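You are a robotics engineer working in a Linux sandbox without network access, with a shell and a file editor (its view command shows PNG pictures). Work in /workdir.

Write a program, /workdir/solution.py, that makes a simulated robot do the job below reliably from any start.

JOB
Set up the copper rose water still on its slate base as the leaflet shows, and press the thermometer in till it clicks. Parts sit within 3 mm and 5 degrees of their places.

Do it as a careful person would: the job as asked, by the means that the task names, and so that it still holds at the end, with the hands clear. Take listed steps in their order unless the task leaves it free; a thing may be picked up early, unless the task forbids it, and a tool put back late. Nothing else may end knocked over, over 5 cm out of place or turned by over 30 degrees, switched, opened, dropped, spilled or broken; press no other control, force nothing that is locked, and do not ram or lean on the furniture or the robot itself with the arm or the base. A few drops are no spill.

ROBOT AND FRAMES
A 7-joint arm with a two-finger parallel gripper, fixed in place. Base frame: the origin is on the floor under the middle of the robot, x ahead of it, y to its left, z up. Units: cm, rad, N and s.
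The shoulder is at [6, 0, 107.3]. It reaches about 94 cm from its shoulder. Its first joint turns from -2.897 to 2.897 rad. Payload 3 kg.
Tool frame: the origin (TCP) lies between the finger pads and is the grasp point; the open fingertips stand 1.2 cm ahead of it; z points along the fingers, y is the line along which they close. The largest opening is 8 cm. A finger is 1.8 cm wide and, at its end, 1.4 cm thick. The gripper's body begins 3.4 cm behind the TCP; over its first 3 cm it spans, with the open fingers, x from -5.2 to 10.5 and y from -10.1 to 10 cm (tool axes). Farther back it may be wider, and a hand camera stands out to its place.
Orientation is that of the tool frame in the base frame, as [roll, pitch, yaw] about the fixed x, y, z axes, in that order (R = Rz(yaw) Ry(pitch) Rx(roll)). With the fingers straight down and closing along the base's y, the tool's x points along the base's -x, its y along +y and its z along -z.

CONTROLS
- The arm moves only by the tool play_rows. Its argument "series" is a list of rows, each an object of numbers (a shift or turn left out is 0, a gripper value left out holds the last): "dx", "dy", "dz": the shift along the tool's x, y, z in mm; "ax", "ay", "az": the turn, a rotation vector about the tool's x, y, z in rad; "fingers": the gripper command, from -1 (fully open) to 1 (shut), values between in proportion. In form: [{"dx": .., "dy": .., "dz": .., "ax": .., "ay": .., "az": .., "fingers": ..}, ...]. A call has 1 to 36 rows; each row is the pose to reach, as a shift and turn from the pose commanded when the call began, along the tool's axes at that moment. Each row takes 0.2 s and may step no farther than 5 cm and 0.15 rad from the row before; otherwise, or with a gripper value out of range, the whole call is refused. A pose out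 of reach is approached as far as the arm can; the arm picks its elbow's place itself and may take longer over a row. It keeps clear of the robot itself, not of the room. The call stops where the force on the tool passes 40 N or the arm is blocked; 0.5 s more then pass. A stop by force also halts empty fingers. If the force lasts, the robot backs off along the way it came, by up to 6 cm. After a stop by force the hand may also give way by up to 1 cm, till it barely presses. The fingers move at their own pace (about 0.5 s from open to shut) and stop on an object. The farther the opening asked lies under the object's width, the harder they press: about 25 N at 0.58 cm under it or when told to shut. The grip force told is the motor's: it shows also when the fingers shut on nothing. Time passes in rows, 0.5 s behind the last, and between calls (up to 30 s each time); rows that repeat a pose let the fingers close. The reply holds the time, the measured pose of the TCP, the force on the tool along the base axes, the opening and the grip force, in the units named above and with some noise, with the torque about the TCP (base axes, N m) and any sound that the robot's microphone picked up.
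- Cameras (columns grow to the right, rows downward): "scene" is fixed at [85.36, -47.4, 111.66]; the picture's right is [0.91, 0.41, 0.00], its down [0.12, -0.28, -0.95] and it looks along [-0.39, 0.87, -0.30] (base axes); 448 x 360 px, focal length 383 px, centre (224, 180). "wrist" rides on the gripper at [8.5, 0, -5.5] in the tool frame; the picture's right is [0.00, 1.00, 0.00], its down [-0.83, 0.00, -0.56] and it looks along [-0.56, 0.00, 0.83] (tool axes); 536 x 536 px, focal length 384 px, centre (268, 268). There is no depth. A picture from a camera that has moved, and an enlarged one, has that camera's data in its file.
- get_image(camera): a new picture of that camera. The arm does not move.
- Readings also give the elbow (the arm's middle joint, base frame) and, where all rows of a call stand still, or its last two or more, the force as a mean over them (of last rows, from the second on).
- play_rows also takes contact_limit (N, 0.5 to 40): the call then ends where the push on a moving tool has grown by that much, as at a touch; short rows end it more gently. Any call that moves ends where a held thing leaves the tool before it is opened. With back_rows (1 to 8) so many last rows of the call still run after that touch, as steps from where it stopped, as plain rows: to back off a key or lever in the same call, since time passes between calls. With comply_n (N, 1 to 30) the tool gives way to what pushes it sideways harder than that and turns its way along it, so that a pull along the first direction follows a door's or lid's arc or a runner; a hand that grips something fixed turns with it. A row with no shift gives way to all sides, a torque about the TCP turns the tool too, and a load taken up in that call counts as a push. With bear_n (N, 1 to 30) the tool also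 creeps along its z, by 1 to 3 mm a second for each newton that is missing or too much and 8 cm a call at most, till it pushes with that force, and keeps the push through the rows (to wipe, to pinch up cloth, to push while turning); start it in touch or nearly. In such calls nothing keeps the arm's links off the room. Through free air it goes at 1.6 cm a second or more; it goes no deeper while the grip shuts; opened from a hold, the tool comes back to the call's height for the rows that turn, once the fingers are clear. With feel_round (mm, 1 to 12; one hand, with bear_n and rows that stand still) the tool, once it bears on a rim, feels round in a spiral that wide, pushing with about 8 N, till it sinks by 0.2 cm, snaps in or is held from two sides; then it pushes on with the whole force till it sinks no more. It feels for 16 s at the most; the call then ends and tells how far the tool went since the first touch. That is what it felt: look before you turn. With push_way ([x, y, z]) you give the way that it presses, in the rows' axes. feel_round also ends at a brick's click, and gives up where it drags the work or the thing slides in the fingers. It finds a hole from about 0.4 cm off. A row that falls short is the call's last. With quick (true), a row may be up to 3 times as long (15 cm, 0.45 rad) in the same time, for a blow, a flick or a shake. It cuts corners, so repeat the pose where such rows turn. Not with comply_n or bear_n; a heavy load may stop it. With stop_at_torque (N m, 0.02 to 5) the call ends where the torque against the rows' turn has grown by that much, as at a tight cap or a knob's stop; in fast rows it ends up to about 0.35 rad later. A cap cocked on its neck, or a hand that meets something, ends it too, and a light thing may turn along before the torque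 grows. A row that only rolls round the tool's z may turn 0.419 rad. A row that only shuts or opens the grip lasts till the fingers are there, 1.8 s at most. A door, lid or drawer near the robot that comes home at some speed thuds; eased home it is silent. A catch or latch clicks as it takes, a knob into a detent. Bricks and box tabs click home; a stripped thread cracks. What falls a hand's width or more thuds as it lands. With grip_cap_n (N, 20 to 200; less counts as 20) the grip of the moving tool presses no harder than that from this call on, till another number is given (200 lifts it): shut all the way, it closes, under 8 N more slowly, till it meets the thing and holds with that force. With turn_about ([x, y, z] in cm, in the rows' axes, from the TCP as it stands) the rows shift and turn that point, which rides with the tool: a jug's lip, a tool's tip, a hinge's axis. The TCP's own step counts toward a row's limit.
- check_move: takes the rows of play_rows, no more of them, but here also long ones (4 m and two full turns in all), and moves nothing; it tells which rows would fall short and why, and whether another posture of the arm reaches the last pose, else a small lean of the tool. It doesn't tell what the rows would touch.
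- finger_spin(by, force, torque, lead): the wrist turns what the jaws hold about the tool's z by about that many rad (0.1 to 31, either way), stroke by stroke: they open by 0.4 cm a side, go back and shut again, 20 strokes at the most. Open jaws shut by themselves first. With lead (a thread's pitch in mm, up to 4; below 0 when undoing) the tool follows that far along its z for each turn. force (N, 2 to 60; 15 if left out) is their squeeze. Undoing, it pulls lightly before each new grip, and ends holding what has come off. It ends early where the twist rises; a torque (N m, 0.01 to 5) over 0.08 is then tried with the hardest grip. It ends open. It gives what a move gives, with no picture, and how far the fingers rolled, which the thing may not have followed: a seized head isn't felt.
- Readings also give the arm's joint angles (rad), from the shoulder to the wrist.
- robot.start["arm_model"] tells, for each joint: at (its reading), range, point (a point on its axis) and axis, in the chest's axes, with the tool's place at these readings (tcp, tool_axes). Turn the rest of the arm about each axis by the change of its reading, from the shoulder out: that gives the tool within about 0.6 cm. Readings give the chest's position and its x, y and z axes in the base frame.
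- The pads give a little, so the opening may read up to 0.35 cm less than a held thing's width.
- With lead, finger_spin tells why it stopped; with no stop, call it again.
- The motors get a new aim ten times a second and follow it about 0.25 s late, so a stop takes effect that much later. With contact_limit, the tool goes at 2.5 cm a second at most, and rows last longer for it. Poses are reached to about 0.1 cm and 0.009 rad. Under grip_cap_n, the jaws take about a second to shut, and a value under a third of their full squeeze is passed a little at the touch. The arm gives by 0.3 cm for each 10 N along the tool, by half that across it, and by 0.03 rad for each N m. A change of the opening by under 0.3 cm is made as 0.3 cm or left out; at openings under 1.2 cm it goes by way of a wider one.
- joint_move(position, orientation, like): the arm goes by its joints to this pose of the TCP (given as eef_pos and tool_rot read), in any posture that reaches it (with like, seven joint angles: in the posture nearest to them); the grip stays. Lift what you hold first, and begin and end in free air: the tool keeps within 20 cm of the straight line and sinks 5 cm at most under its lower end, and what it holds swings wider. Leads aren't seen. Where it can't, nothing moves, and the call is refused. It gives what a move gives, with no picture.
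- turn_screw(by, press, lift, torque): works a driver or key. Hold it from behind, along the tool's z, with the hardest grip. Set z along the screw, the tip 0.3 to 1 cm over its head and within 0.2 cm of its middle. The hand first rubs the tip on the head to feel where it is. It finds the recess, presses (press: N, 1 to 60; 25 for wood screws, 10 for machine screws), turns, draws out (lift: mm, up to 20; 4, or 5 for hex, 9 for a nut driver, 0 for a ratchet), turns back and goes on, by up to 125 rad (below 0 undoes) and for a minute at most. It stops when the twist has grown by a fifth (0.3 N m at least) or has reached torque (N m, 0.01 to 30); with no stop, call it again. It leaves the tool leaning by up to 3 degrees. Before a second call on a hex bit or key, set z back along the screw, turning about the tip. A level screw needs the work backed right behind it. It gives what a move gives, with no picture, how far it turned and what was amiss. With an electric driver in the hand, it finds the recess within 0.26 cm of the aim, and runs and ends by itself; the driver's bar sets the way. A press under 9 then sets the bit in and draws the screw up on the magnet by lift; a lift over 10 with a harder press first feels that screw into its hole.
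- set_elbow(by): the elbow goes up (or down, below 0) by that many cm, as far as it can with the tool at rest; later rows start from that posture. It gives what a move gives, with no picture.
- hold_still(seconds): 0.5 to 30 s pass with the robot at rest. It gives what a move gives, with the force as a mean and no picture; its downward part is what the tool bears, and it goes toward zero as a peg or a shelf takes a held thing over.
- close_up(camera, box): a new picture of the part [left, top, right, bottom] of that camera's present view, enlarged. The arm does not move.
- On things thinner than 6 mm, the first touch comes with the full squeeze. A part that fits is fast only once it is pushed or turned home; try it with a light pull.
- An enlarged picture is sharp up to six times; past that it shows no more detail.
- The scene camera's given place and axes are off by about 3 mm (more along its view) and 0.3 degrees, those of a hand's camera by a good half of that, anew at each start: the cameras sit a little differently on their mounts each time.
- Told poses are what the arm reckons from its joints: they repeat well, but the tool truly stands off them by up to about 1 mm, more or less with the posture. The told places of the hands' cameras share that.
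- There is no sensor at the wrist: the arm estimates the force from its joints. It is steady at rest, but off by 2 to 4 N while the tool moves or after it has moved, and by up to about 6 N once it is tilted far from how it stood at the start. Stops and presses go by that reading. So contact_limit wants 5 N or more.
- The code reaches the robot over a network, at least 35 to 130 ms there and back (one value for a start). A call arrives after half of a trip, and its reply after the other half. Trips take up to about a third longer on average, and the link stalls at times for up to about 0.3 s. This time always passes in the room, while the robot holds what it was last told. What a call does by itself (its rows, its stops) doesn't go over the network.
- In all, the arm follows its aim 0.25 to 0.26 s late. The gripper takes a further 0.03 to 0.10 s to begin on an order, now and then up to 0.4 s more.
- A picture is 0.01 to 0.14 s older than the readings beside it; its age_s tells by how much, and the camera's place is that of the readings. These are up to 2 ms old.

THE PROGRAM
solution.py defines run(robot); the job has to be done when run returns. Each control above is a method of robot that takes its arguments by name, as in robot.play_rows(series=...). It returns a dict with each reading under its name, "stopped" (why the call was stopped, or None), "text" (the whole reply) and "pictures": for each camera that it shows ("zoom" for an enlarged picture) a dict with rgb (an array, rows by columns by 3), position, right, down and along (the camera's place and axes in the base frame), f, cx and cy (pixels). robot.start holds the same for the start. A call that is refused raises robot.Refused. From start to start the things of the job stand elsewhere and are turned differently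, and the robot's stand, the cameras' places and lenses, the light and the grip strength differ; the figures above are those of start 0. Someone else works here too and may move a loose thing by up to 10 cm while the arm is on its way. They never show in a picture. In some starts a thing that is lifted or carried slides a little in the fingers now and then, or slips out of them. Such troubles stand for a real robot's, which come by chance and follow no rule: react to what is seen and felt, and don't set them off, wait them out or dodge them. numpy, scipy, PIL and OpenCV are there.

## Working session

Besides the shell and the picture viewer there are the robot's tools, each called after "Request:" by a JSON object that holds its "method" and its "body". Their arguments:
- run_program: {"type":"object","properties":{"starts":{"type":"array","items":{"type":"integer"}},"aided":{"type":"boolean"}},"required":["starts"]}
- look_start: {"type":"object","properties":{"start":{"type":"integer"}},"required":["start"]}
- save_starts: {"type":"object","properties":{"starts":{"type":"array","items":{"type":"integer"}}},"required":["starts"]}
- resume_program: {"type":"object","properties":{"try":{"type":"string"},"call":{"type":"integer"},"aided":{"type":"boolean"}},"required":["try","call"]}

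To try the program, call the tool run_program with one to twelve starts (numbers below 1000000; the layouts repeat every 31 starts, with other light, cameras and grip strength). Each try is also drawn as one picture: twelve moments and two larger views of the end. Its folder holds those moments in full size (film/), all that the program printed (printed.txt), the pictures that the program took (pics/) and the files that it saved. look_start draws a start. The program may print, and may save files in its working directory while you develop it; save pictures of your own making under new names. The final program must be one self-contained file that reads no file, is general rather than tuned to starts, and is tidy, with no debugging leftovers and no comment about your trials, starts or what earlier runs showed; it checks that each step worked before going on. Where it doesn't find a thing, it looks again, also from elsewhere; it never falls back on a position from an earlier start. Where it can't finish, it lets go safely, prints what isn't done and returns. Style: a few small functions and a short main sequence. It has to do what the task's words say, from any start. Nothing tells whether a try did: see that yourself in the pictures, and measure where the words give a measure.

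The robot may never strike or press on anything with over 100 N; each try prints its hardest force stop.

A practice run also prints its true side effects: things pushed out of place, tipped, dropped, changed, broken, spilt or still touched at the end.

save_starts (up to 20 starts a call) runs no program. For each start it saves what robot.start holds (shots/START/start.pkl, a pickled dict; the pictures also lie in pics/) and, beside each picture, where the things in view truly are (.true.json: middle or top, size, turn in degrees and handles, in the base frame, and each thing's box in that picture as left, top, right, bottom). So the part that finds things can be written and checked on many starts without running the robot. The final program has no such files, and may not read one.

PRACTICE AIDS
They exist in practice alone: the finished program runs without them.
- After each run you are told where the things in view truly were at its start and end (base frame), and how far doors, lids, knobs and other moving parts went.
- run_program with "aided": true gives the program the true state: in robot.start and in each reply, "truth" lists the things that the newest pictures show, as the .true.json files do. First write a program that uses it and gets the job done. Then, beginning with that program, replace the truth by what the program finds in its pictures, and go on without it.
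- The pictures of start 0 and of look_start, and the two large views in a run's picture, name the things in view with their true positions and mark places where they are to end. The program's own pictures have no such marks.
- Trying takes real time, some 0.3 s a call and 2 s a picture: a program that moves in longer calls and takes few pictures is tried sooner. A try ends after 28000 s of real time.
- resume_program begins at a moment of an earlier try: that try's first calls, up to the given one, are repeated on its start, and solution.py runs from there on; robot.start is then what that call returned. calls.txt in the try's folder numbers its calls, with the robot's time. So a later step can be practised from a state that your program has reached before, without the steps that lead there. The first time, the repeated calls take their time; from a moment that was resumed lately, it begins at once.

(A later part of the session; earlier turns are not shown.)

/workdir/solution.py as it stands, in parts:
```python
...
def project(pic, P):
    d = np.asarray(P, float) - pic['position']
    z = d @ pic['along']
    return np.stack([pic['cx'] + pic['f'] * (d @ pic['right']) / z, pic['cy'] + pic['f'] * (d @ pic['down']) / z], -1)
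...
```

View /workdir/pics/m.png

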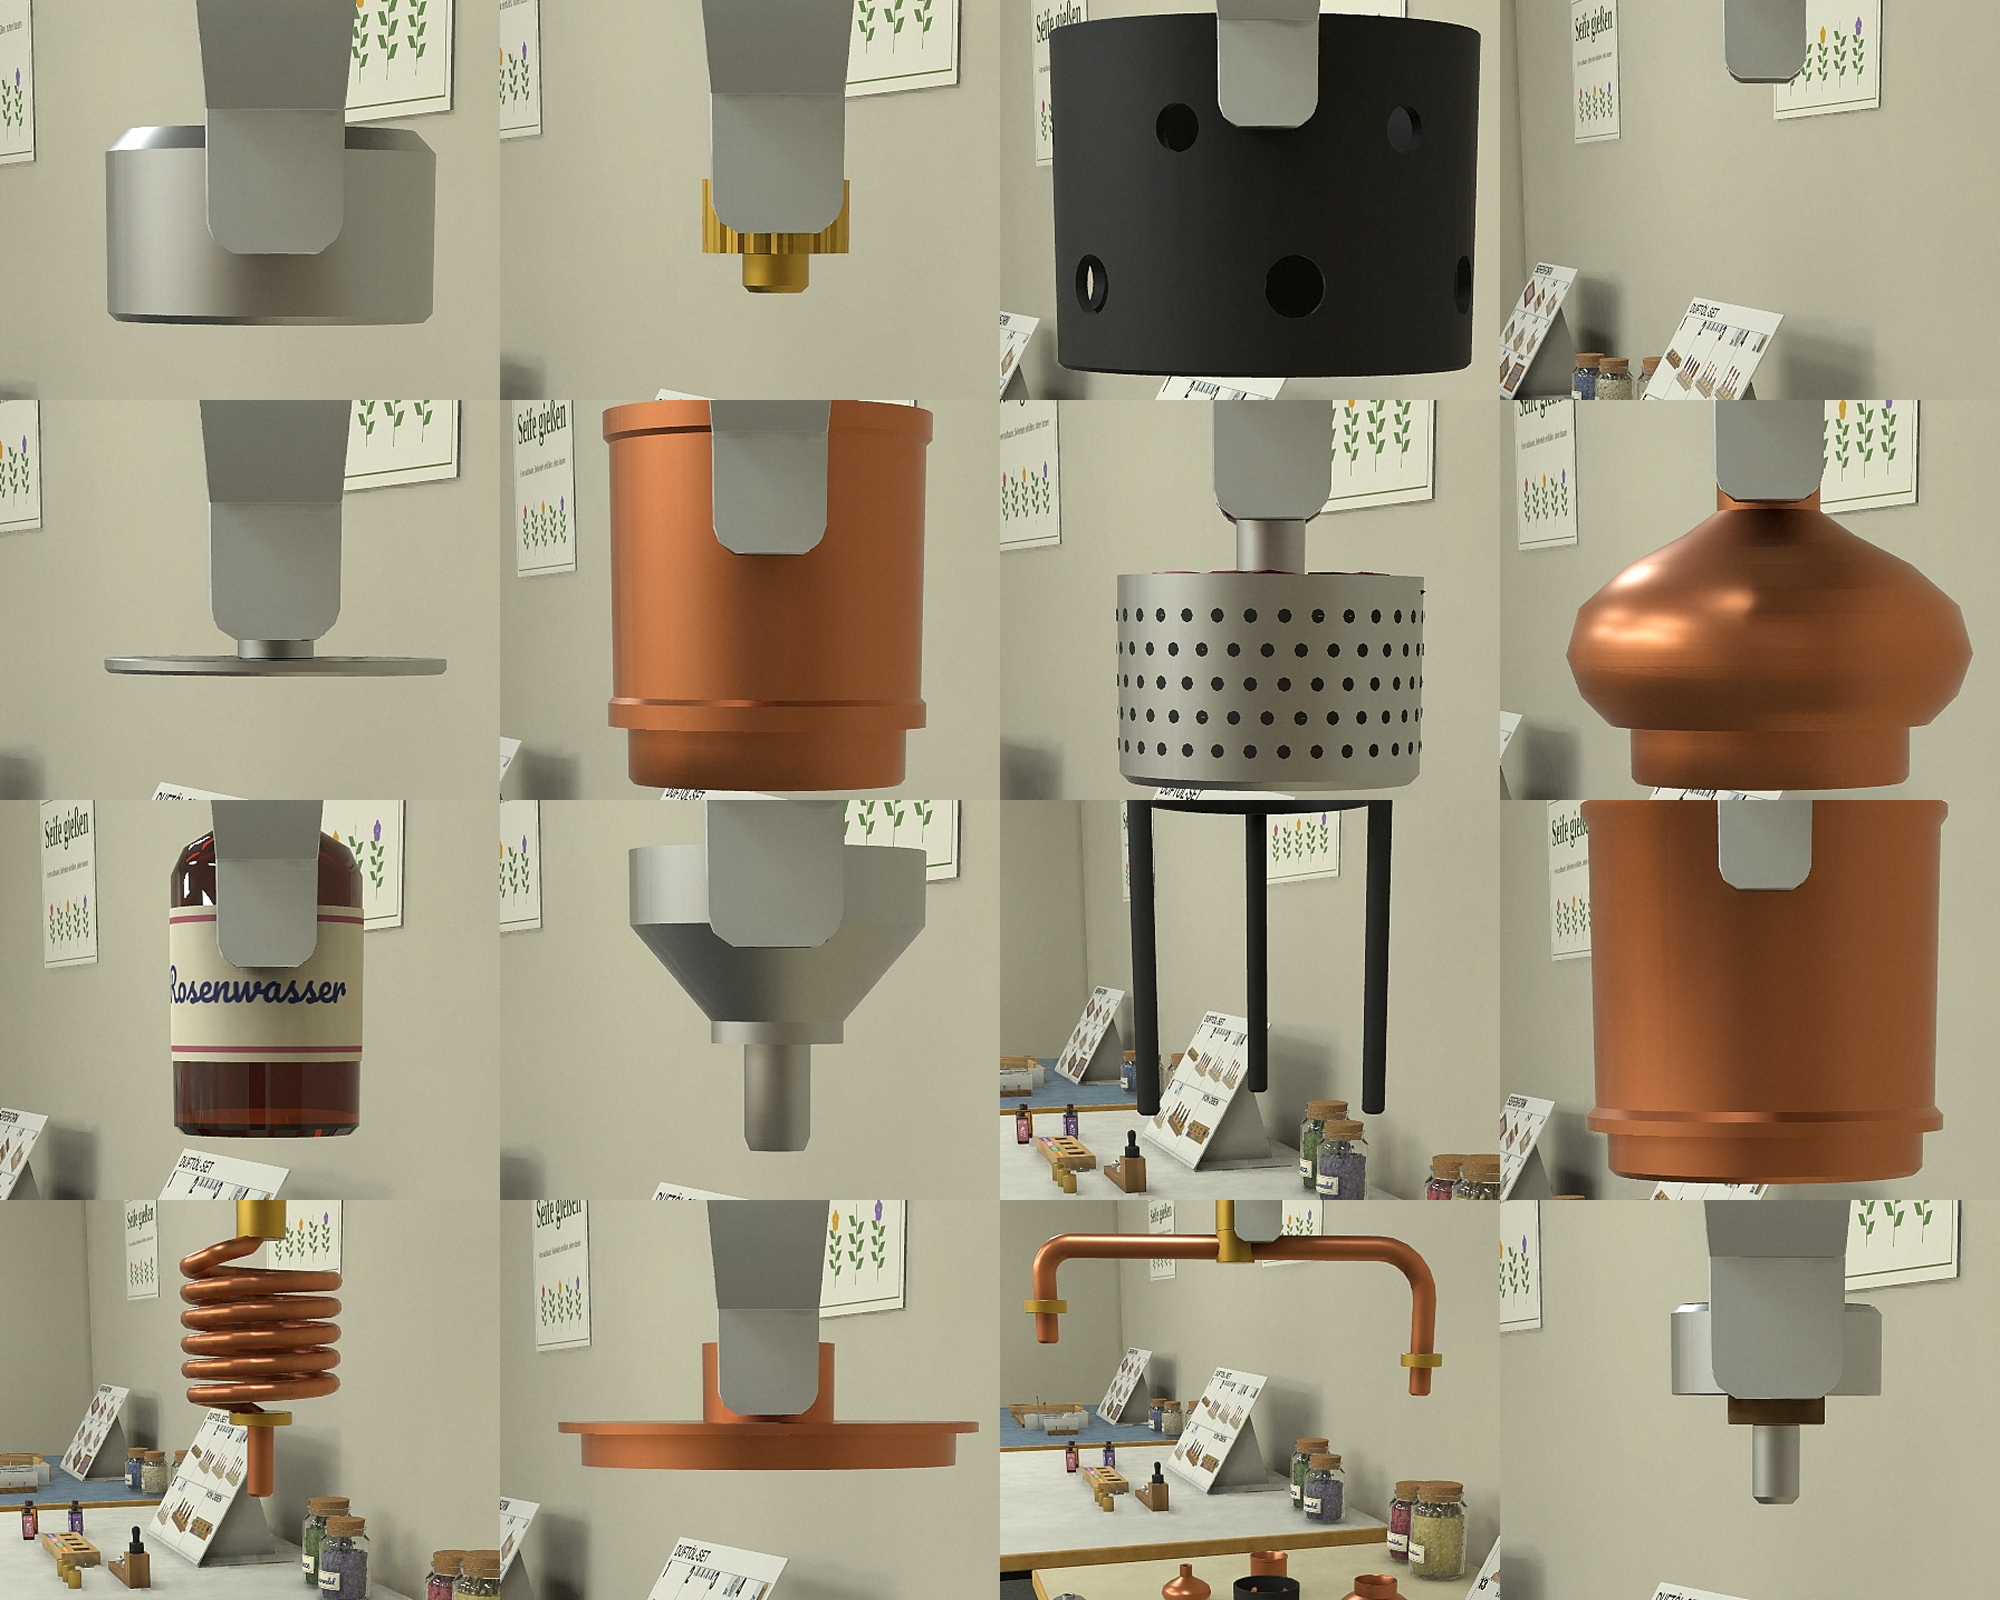

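View /workdir/pics/m2.png

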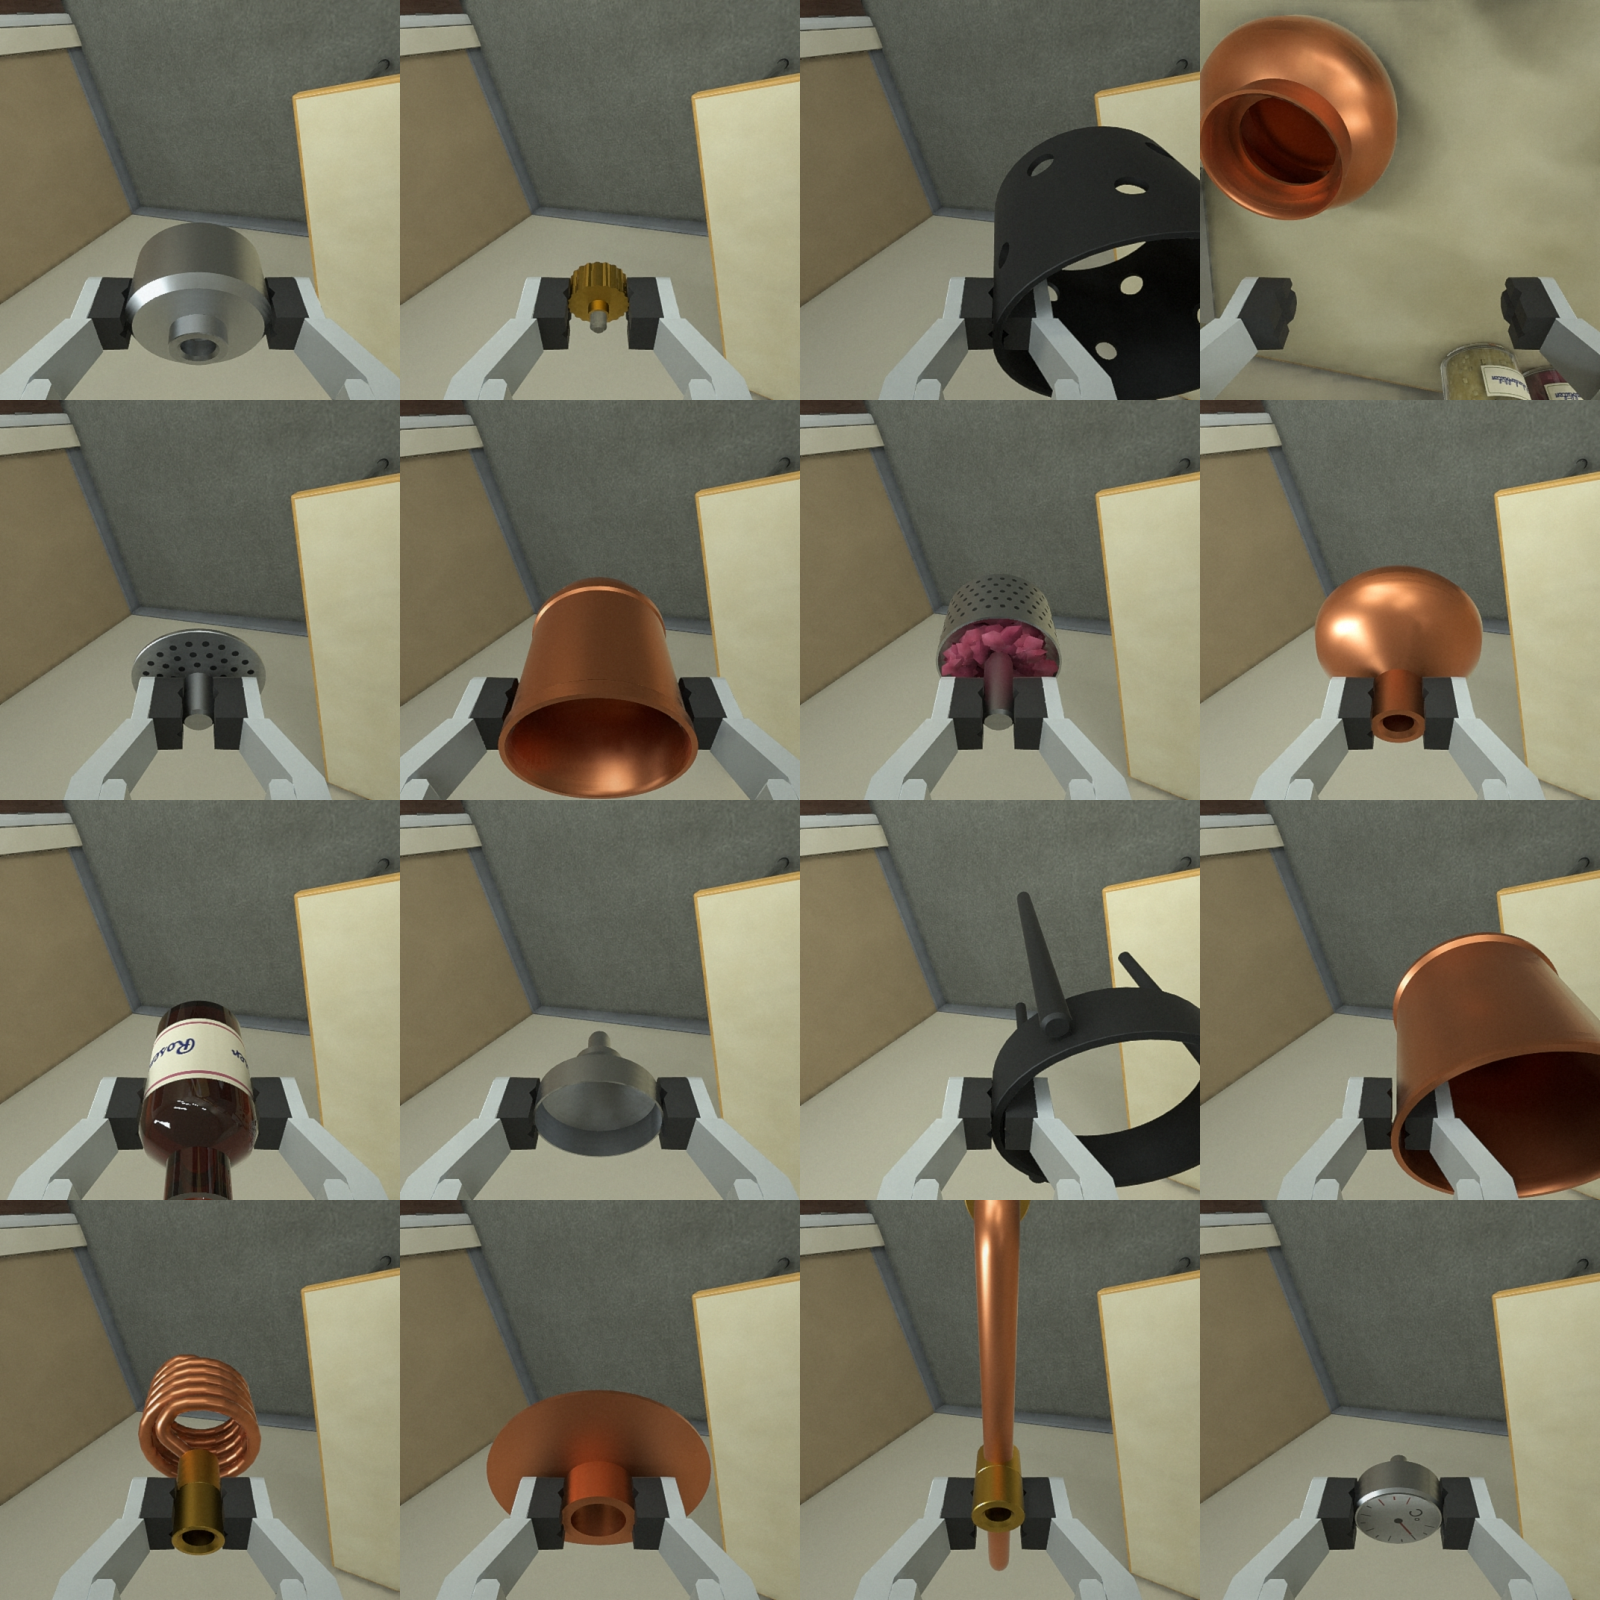

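```bash
mkdir -p /workdir/src && cd /workdir
cat > src/10_parts.py <<'E'
"""Sets up the copper rose water still on its slate base and presses the thermometer home.

Every part is described by the outline of its turned surfaces. The hand camera fits these outlines
to its pictures: on the table to find a part, in the fingers to see how it is held, and on the
still to check that it sits. Lengths are in cm, angles in rad, poses are 4 x 4 matrices.
"""
from collections import namedtuple

import cv2
import numpy as np
from scipy.spatial.transform import Rotation

# ------------------------------------------------------------------------------------------ poses


def pose(at=(0, 0, 0), turn=(0, 0, 0)):
    """The pose with this origin and rotation vector."""
    result = np.eye(4)
    result[:3, :3] = Rotation.from_rotvec(turn).as_matrix()
    result[:3, 3] = at
    return result


def apply(frame, points):
    return np.asarray(points, float) @ frame[:3, :3].T + frame[:3, 3]


def nudged(frame, step):
    """The pose shifted by step[:3] and turned by step[3:], both along its own axes."""
    return frame @ pose(step[:3], step[3:])


def raised(frame, height):
    return pose((0, 0, height)) @ frame


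def turn_of(frame):
    return Rotation.from_matrix(frame[:3, :3]).as_rotvec()


def yaw_of(frame):
    return np.arctan2(frame[1, 0], frame[0, 0])


def lean_of(frame):
    return np.arccos(np.clip(frame[2, 2], -1, 1))


def unit(vectors):
    return vectors / (np.linalg.norm(vectors, axis=-1, keepdims=True) + 1e-12)


inv = np.linalg.inv

# ---------------------------------------------------------------------------------------- the kit

Lathe = namedtuple("Lathe", "profile frame drawn")


def lathe(numbers, at=(0, 0, 0), turn=(0, 0, 0), drawn=True):
    """A turned body. Its profile (r, z, r, z, ...) runs out along the foot, up, and back inside."""
    return Lathe(np.reshape(numbers, (-1, 2)).astype(float), pose(at, turn), drawn)


def thrice(numbers, radius, at=(0, 0, 0)):
    angles = np.radians([90, 210, 330])
    return [lathe(numbers, np.add(at, [radius * np.cos(a), radius * np.sin(a), 0])) for a in angles]


E
cat > src/11_shapes.py <<'E'
SHAPES = {
    "burner": [lathe([0, 0, 2.28, 0, 2.35, .07, 2.35, 2.42, 2.07, 2.7, .9, 2.7, .9, 3.2, .66, 3.2, .56, 3.1, .56, 2.5, 0, 2.5])],
    "wick": [lathe([0, 0, .48, 0, .48, .56, 1.02, .56, 1.02, 1.6, .33, 1.6, .33, 1.95, .26, 1.95, .26, 2.42, 0, 2.42])],
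    "ring": [lathe([4.1, 0, 4.4, 0, 4.4, 6.6, 4.25, 6.6, 4.1, 6.45, 4.1, 0])],
    "boiler": [lathe([0, 0, 4.0, 0, 4.0, .6, 4.5, .6, 4.8, 1.6, 4.8, 3.6, 4.4, 4.7, 3.6, 5.5, 2.75, 5.9, 2.75, 7.6, 2.63, 7.6, 2.53, 7.5, 2.53, 6.1, 2.05, 6.1, 2.05, 5.8, 0, 5.8])],
    "sieve": [lathe([0, 0, 2.45, 0, 2.45, .2, .55, .2, .55, 1.7, .45, 1.8, 0, 1.8])],
    "column": [lathe([2.15, 0, 2.43, 0, 2.43, 1.0, 2.8, 1.0, 2.8, 1.4, 2.72, 1.5, 2.72, 5.75, 2.85, 5.75, 2.85, 6.2, 2.68, 6.2, 2.55, 6.07, 2.55, 1.3, 2.15, 1.3, 2.15, 0])],
    "basket": [lathe([0, 0, 2.35, 0, 2.45, .1, 2.45, 3.35, 2.35, 3.35, 2.35, 3.0]), lathe([2.35, 3.0, .55, 3.0], drawn=False), lathe([.55, 3.3, .55, 5.5, .45, 5.6, 0, 5.6])],
    "helmet": [lathe([0, 0, 2.47, 0, 2.47, 1.0, 2.85, 1.0, 3.4, 1.7, 3.6, 2.3, 3.4, 3.1, 2.6, 3.85, .9, 4.85, .9, 6.2, .65, 6.2, .48, 6.03, .48, 4.0])],
    "bottle": [lathe([0, 0, 1.85, 0, 1.85, 1.4]), lathe([1.85, 1.4, 1.85, 4.3]), lathe([1.85, 4.3, 1.85, 4.9, 1.6, 5.4, .93, 5.8, .93, 6.8, .6, 6.8, .55, 5.8])],
    "funnel": [lathe([0, 0, .46, 0, .46, 1.5, .93, 1.5, .93, 1.8, 2.1, 3.1, 2.1, 4.1, 2.0, 4.1, 2.0, 3.1, .33, 1.6, .33, 0])],
    "tripod": [lathe([3.6, 10.6, 4.0, 10.6, 4.0, 12.4, 3.75, 12.4, 3.6, 12.25, 3.6, 10.6])] + thrice([0, 0, .37, 0, .37, 11.9, .28, 12.0, 0, 12.0], 4.6),
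    "pot": [lathe([.5, 0, 3.47, 0, 3.47, 1.0, 3.95, 1.0, 3.95, 1.3, 3.8, 1.5, 3.8, 7.5, 4.0, 7.5, 4.0, 7.8, 3.78, 7.8, 3.65, 7.67, 3.65, .5, 1.0, .5, 1.0, 1.0, .75, 1.0, .5, .75, .5, 0])],
    "coil": [lathe([0, 0, .43, 0, .43, 2.3, 1.05, 2.3, 1.05, 2.65, 0, 2.65]), lathe([2.0, 3.2, 2.65, 3.2, 2.65, 7.3, 2.3, 7.7, 1.95, 7.3, 2.0, 3.2]), lathe([0, 8.6, .8, 8.6, .8, 11.4, .63, 11.4, .48, 11.25, .48, 10.0])],
    "lid": [lathe([.93, 0, 3.56, 0, 3.56, .65, 4.0, .65, 4.0, .85, 1.2, .85, 1.2, 2.2, .93, 2.2, .93, 0])],
    "pipe": [lathe([0, 2.2, .4, 2.2, .4, 3.4, .85, 3.4, .85, 3.85, .5, 3.85, .5, 5.0], (-7.75, 0, 0)),
             lathe([0, 0, .4, 0, .4, 1.2, .85, 1.2, .85, 1.65, .5, 1.65, .5, 5.0], (7.75, 0, 0)),
             lathe([.5, -6.4, .5, 6.4], (0, 0, 6.2), (0, np.pi / 2, 0)),
             lathe([0, 5.5, .78, 5.5, .78, 7.7, .55, 7.7, .4, 7.55, .4, 6.5])],
    "thermometer": [lathe([0, 0, .33, 0, .33, 1.1, .7, 1.1, .7, 1.5, 1.5, 1.5, 1.5, 2.58, 1.4, 2.7, 0, 2.7])],
}
SLATE = ([lathe([4.8, 0, 4.8, .5, 4.62, .5, 4.48, .36, 4.48, 0], (-7.75, 0, 0)),
          lathe([2.75, 0, 2.75, .5, 2.57, .5, 2.43, .36, 2.43, 0], (-7.75, 0, 0)),
          lathe([2.25, 0, 2.25, .5, 2.07, .5, 1.93, .36, 1.93, 0], (7.75, 0, 0))]
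         + thrice([.82, 0, .82, 1.1, .62, 1.1, .46, .94, .46, 0], 4.6, (7.75, 0, 0)))

E
cat > src/20_vision.py <<'E'
# ----------------------------------------------------------------------------------------- seeing


class Picture:
    """A picture of the hand camera, with the tool's pose and opening at that moment."""

    def __init__(self, data, tool, opening, mount):
        self.told = np.eye(4)
        self.told[:3] = np.column_stack([data[k] for k in ("right", "down", "along", "position")])
        self.camera = self.told @ mount
        self.tool, self.opening = tool, opening
        self.focal, self.centre = data["f"], np.array([data["cx"], data["cy"]]) - 0.5
        self.rgb = cv2.GaussianBlur(np.float32(data["rgb"]), (0, 0), 0.8)
        self.maps = {}

    def pixels(self, points):
        local = (points - self.camera[:3, 3]) @ self.camera[:3, :3]
        return self.centre + self.focal * local[..., :2] / np.maximum(local[..., 2:], 1.0)

    def covers(self, pixels, border=4):
        return np.all((pixels > border) & (pixels < np.array(self.rgb.shape[1::-1]) - border), -1)

    def scale(self, point):
        """Pixels per cm at this point."""
        return self.focal / max((point - self.camera[:3, 3]) @ self.camera[:3, 2], 1.0)

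    def edges(self, blur=0):
        """Per pixel, the edge's doubled direction as a vector, of length near 1 on a clear edge."""
        if not self.maps:
            gx, gy = (cv2.Sobel(self.rgb, -1, *d, scale=1 / 8) for d in ((1, 0), (0, 1)))
            xx, yy, xy = (gx * gx).sum(2), (gy * gy).sum(2), (gx * gy).sum(2)
            floor = (0.6 + 0.012 * self.rgb.mean(2)) ** 2 + 0.4 * cv2.GaussianBlur(xx + yy, (0, 0), 2.5)
            self.maps[0] = np.dstack([xx - yy, 2 * xy]) / (xx + yy + floor)[..., None]
        if blur not in self.maps:
            self.maps[blur] = cv2.GaussianBlur(self.maps[0], (0, 0), blur)
        return self.maps[blur]


def sample(image, pixels):
    return cv2.remap(image, np.float32(pixels), None, cv2.INTER_LINEAR)


def lathe_edges(body, eye):
    """Points, tangents and outward normals of a lathe's creases and silhouette, as seen from eye."""
    eye = apply(inv(body.frame), eye)
    r, z = body.profile.T
    slope = unit(np.diff(body.profile, axis=0))
    nr, nz = slope[:, 1], -slope[:, 0]
    away, towards = np.hypot(*eye[:2]) + 1e-9, np.arctan2(eye[1], eye[0])
    lead = nz * (eye[2] - z[:-1]) - nr * r[:-1]
    rows = []
    for k in np.flatnonzero(r > 0):
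        angle = np.linspace(0, 2 * np.pi, int(16 + 10 * r[k]), endpoint=False) + k
        before, after = max(k - 1, 0), min(k, len(slope) - 1)
        if before != after and slope[before] @ slope[after] > 0.79:
            facing = [nr[j] * away * np.cos(angle - towards) + lead[j] > 0 for j in (before, after)]
            angle = angle[facing[0] != facing[1]]
        normal = unit(np.array([nr[before] + nr[after], nz[before] + nz[after]]))
        rows += [(a, r[k], z[k], 0, 1, 0, *normal) for a in angle]
    for k in np.flatnonzero(np.abs(lead) < np.abs(nr) * away):
        spread = np.arccos(-lead[k] / (nr[k] * away))
        count = int(np.hypot(r[k + 1] - r[k], z[k + 1] - z[k]) / 0.3)
        for share in (np.arange(count) + 0.5) / max(count, 1):
            place = body.profile[k] + share * (body.profile[k + 1] - body.profile[k])
            rows += [(towards + s * spread, *place, slope[k, 0], 0, slope[k, 1], nr[k], nz[k]) for s in (-1, 1)]
    angle, r, z, out, around, up, nr, nz = np.reshape(rows, (-1, 8)).T
    c, s = np.cos(angle), np.sin(angle)
    turn = body.frame[:3, :3].T
    return (apply(body.frame, np.c_[r * c, r * s, z]), np.c_[out * c - around * s, out * s + around * c, up] @ turn,
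            np.c_[nr * c, nr * s, nz] @ turn)


def behind_lathe(body, points, eye):
    """Which of the points this lathe hides from eye."""
    points, eye = apply(inv(body.frame), points), apply(inv(body.frame), eye)
    ray = eye - points
    rise = np.where(np.abs(ray[:, 2:]) < 1e-4, 1e-4, ray[:, 2:])
    (r, z), (dr, dz) = body.profile[:-1].T, np.diff(body.profile, axis=0).T
    first, more = (z - points[:, 2:]) / rise, dz / rise
    x, y = points[:, :1] + first * ray[:, :1], points[:, 1:2] + first * ray[:, 1:2]
    dx, dy = more * ray[:, :1], more * ray[:, 1:2]
    a, b, c = dx * dx + dy * dy - dr * dr + 1e-12, x * dx + y * dy - r * dr, x * x + y * y - r * r
    square = b * b - a * c
    share = (np.multiply.outer([-1, 1], np.sqrt(np.abs(square))) - b) / a
    way = first + share * more
    return ((square > 0) & (share >= 0) & (share <= 1) & (way > 0) & (way < 1)).any((0, 2))


FINGER_BOXES = np.array([[[-1.0, 0.0, -0.7], [1.0, 1.5, 1.3]], [[-1.1, 0.7, -1.5], [1.1, 2.1, -0.5]],
                         [[-1.2, 1.1, -3.5], [1.2, 2.8, -1.3]]])


def behind_fingers(picture, points):
    """Which of the points (base frame) the fingers hide."""
    points, eye = apply(inv(picture.tool), points), apply(inv(picture.tool), picture.camera[:3, 3])
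    hidden = np.zeros(len(points), bool)
    for side in ([1, 1, 1], [1, -1, 1]):
        for box in (FINGER_BOXES + [0, picture.opening / 2 - 0.05, 0]) * side:
            way = (box[:, None] - points) / (eye - points + 1e-9)
            hidden |= np.maximum(way.min(0).max(1), 0) < way.max(0).min(1)
    return hidden


def outline(picture, shape, frame, others=()):
    """The edge points (own frame) of a shape at this pose that the picture shows, and their normals there.

    others are (shape, pose) pairs that may stand in the way.
    """
    eye = apply(inv(frame), picture.camera[:3, 3])
    points, tangents, normals = map(np.vstack, zip(*[lathe_edges(b, eye) for b in shape if b.drawn]))
    lifted = apply(frame, points + 0.03 * normals)
    pixels = picture.pixels(apply(frame, points))
    shown = picture.covers(pixels) & ~behind_fingers(picture, lifted)
    for bodies, place in ((shape, frame), *others):
        local, eye = apply(inv(place), lifted), apply(inv(place), picture.camera[:3, 3])
        for body in bodies:
            shown[shown] = ~behind_lathe(body, local[shown], eye)
    along = unit(picture.pixels(apply(frame, points + 0.01 * tangents)) - pixels)
    return points[shown], along[shown, ::-1] * [1, -1]


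def agreement(picture, frame, points, normals, steps, blur=0):
    """For each nudge of the pose, how well the outline lies on the picture's edges (-1 to 1)."""
    if not len(points):
        return np.zeros(len(steps))
    turned = points @ Rotation.from_rotvec(steps[:, 3:]).as_matrix().transpose(0, 2, 1) if steps[:, 3:].any() else points
    found = sample(picture.edges(blur), picture.pixels(apply(frame, turned + steps[:, None, :3])))
    nx, ny = normals.T
    return (found[..., 0] @ (nx * nx - ny * ny) + found[..., 1] @ (2 * nx * ny)) / len(points)


def misfit(picture, frame, points, normals, reach):
    """For each outline point: the way to the nearest edge (px), its weight, and its change per cm of shift."""
    places = apply(frame, points)
    pixels = picture.pixels(places)
    offsets = np.arange(-2 * reach - 2, 2 * reach + 2.1) / 2
    strip = sample(picture.rgb, pixels[:, None] + offsets[:, None] * normals[:, None])
    strength = np.linalg.norm(strip[:, 2:] - strip[:, :-2], axis=2)
    left, middle, right = strength[:, :-2], strength[:, 1:-1], strength[:, 2:]
    merit = ((middle > left) & (middle >= right)) * np.sqrt(middle) * np.exp(-(offsets[2:-2] / reach) ** 2)
    best = np.arange(len(points)), merit.argmax(1)
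    left, middle, right = left[best], middle[best], right[best]
    way = offsets[2:-2][best[1]] + 0.25 * (left - right) / np.minimum(left + right - 2 * middle, -1e-6)
    floor = 1.2 + 0.02 * strip.mean((1, 2))
    weight = (merit[best] > 0) * middle ** 4 / (middle ** 4 + floor ** 4)
    change = np.stack([((picture.pixels(places + 0.01 * e) - pixels) * normals).sum(1) / 0.01 for e in np.eye(3)], 1)
    return np.clip(way, -reach, reach), weight / (1 + (3 * way / reach) ** 2), change


def leverage(frame, places, change):
    """The change of each misfit with a nudge of frame that carries these places (base frame) along."""
    return np.c_[change @ frame[:3, :3], np.cross(places - frame[:3, 3], change) @ frame[:3, :3]]


def refine(pictures, shape, frame, spread, others=()):
    """The pose that fits best near frame, and its score. spread is the play of each of the six nudges."""
    total = np.zeros(6)
    for reach in (4, 3, 2, 2):
        normal, pull = np.eye(6), -total
        outlines = [outline(picture, shape, frame, others) for picture in pictures]
        for picture, (points, normals) in zip(pictures, outlines):
            if len(points):
                way, weight, change = misfit(picture, frame, points, normals, reach)
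                rows = leverage(frame, apply(frame, points), change) * spread
                normal, pull = normal + 0.3 * (rows.T * weight) @ rows, pull + 0.3 * (rows.T * weight) @ way
        step = np.linalg.solve(normal, pull)
        frame, total = nudged(frame, step * spread), total + step
    counts = [len(points) for points, _ in outlines]
    scores = [agreement(picture, frame, *edges, np.zeros((1, 6)))[0] for picture, edges in zip(pictures, outlines)]
    return frame, np.dot(scores, counts) / max(sum(counts), 30)


def fit(pictures, shape, frame, spread, others=(), starts=3):
    """Searches within +-spread (six nudges) of frame. Returns the best pose and its score."""
    spread, random = np.array(spread, float), np.random.default_rng(0)
    outlines = [outline(picture, shape, frame, others) for picture in pictures]
    outlines = [(p[::len(p) // 200 + 1], n[::len(p) // 200 + 1]) for p, n in outlines]
    scale = max(picture.scale(frame[:3, 3]) for picture in pictures)
    size = max(np.linalg.norm(apply(b.frame, np.insert(b.profile, 1, 0, 1)), axis=1).max() for b in shape)
    pixels = scale * np.array([1, 1, 1, size, size, size])
    steps, width = random.uniform(-1, 1, (3000, 6)) * spread, spread
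    for _ in range(4):
        cell = np.prod(np.maximum(2 * width * pixels / 3, 1)) / 3000
        grain = 3 * max(cell, 1) ** (1 / max(np.sum(width * pixels > 1.5), 1))
        blur = 0 if grain < 3.5 else int(grain / 2 + 0.5)
        scores = sum(len(p) * agreement(picture, frame, p, n, steps, blur) for picture, (p, n) in zip(pictures, outlines))
        leaders = []
        while len(leaders) < (starts if blur == 0 else 12) and scores.max() > -np.inf:
            leaders.append(steps[scores.argmax()])
            scores[np.abs((steps - leaders[-1]) * pixels).max(1) < grain] = -np.inf
        if blur == 0:
            break
        width = np.minimum(spread, 1.2 * grain / pixels)
        steps = np.clip(np.repeat(leaders, 400, 0) + random.uniform(-1, 1, (400 * len(leaders), 6)) * width, -spread, spread)
    return max((refine(pictures, shape, nudged(frame, s), spread, others) for s in leaders[:starts]), key=lambda r: r[1])


E
cat > dev/viz.py <<'E'
import pickle, time, glob, json
np.set_printoptions(precision=3, suppress=True, linewidth=200)
LONG = dict(zip(['burner','wick','ring','boiler','sieve','column','basket','helmet','bottle','funnel','tripod','pot','coil','lid','pipe','thermometer'],
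 ['spirit burner','wick holder','stove ring','copper boiler','sieve plate','copper column','petal basket','copper helmet','rose water bottle','steel funnel','tripod','cooler pot','cooling coil','cooler lid','swan neck pipe','dial thermometer']))
def true_pose(x):
    c = np.array([*x['centre'][:2], x['foot_top_z'][0]]); a = np.radians(x['yaw'])
    F = pose(c, (0, 0, a))
    if x['name'] == 'tripod': F = F @ pose((0, -0.47, 0))
    return F
CAMF = np.eye(4); CAMF[:3] = np.column_stack([[0,1,0],[-0.8266,0,-0.5628],[-0.5628,0,0.8266],[8.5,0,-5.5]])
def mkpic(d, opening=8.0, mount=np.eye(4), far=False):
    p = Picture(d, np.eye(4), opening, mount); p.tool = p.told @ inv(CAMF) if not far else pose((0,0,-500)); p.raw = d['rgb']; return p
def draw(pic, items, size=None, up=1):
    im = np.ascontiguousarray(getattr(pic, 'raw', pic.rgb.astype(np.uint8))).copy()
    if up != 1: im = cv2.resize(im, None, fx=up, fy=up, interpolation=cv2.INTER_CUBIC)
    for it in items:
        shape, F = it[:2]; col = it[2] if len(it) > 2 else (0, 255, 255)
        P, N = outline(pic, shape, F, it[3] if len(it) > 3 else ())
        for u in (pic.pixels(apply(F, P)) + .5) * up - .5:
            cv2.circle(im, (int(u[0]*16), int(u[1]*16)), 16, col, -1, cv2.LINE_AA, 4)
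    return im if size is None else cv2.resize(im, size, interpolation=cv2.INTER_AREA)
def montage(ims, nc, name='pics/m.png'):
    h, w = ims[0].shape[:2]; ims = [cv2.resize(i, (w, h)) for i in ims] + [np.zeros_like(ims[0])] * (-len(ims) % nc)
    cv2.imwrite(name, np.vstack([np.hstack(ims[i:i+nc]) for i in range(0, len(ims), nc)])[:, :, ::-1])
E
cat > dev/load.py <<'E'
import glob as _g
for _f in sorted(_g.glob('/workdir/src/*.py')) + ['/workdir/dev/viz.py']:
    exec(compile(open(_f).read(), _f, 'exec'))
E
cat > /tmp/t1.py <<'E'
exec(open('/workdir/dev/load.py').read())
out,t=pickle.load(open('runs/005_start18/out.pkl','rb'))
ims=[]
for n,l in LONG.items():
    F=true_pose(t[l]); pics=[mkpic(d) for d in out[l]]
    t0=time.time()
    G,s=fit(pics,SHAPES[n],F,[.6,.6,.3,0,0,.05 if n in('pipe','tripod') else 0])
    print(n,(G-F)[:3,3],round(s,2),'%.2fs'%(time.time()-t0))
    ims.append(draw(pics[1],[(SHAPES[n],G)]))
montage(ims,4)
E
python3 /tmp/t1.py
```

```text
burner [-0.023 -0.038 -0.144] 0.37 0.25s
wick [-0.023 -0.091 -0.073] 0.42 0.14s
ring [ 0.01  -0.078  0.035] 0.56 0.14s
boiler [-0.064 -0.099 -0.036] 0.44 0.13s
sieve [-0.079 -0.08  -0.036] 0.62 0.15s
column [ 0.019 -0.026 -0.016] 0.5 0.21s
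basket [ 0.035 -0.073 -0.136] 0.49 0.16s
helmet [ 0.021 -0.074  0.011] 0.51 0.12s
bottle [-0.065 -0.021  0.044] 0.42 0.17s
funnel [-0.036 -0.048  0.003] 0.45 0.20s
tripod [ 0.003  0.018 -0.007] 0.42 0.32s
pot [-0.021 -0.051 -0.031] 0.5 0.15s
coil [ 0.032 -0.049 -0.076] 0.39 0.15s
lid [-0.005 -0.009 -0.086] 0.52 0.13s
pipe [-0.01  -0.067 -0.015] 0.36 0.17s
thermometer [-0.071  0.007  0.06 ] 0.62 0.13s
```

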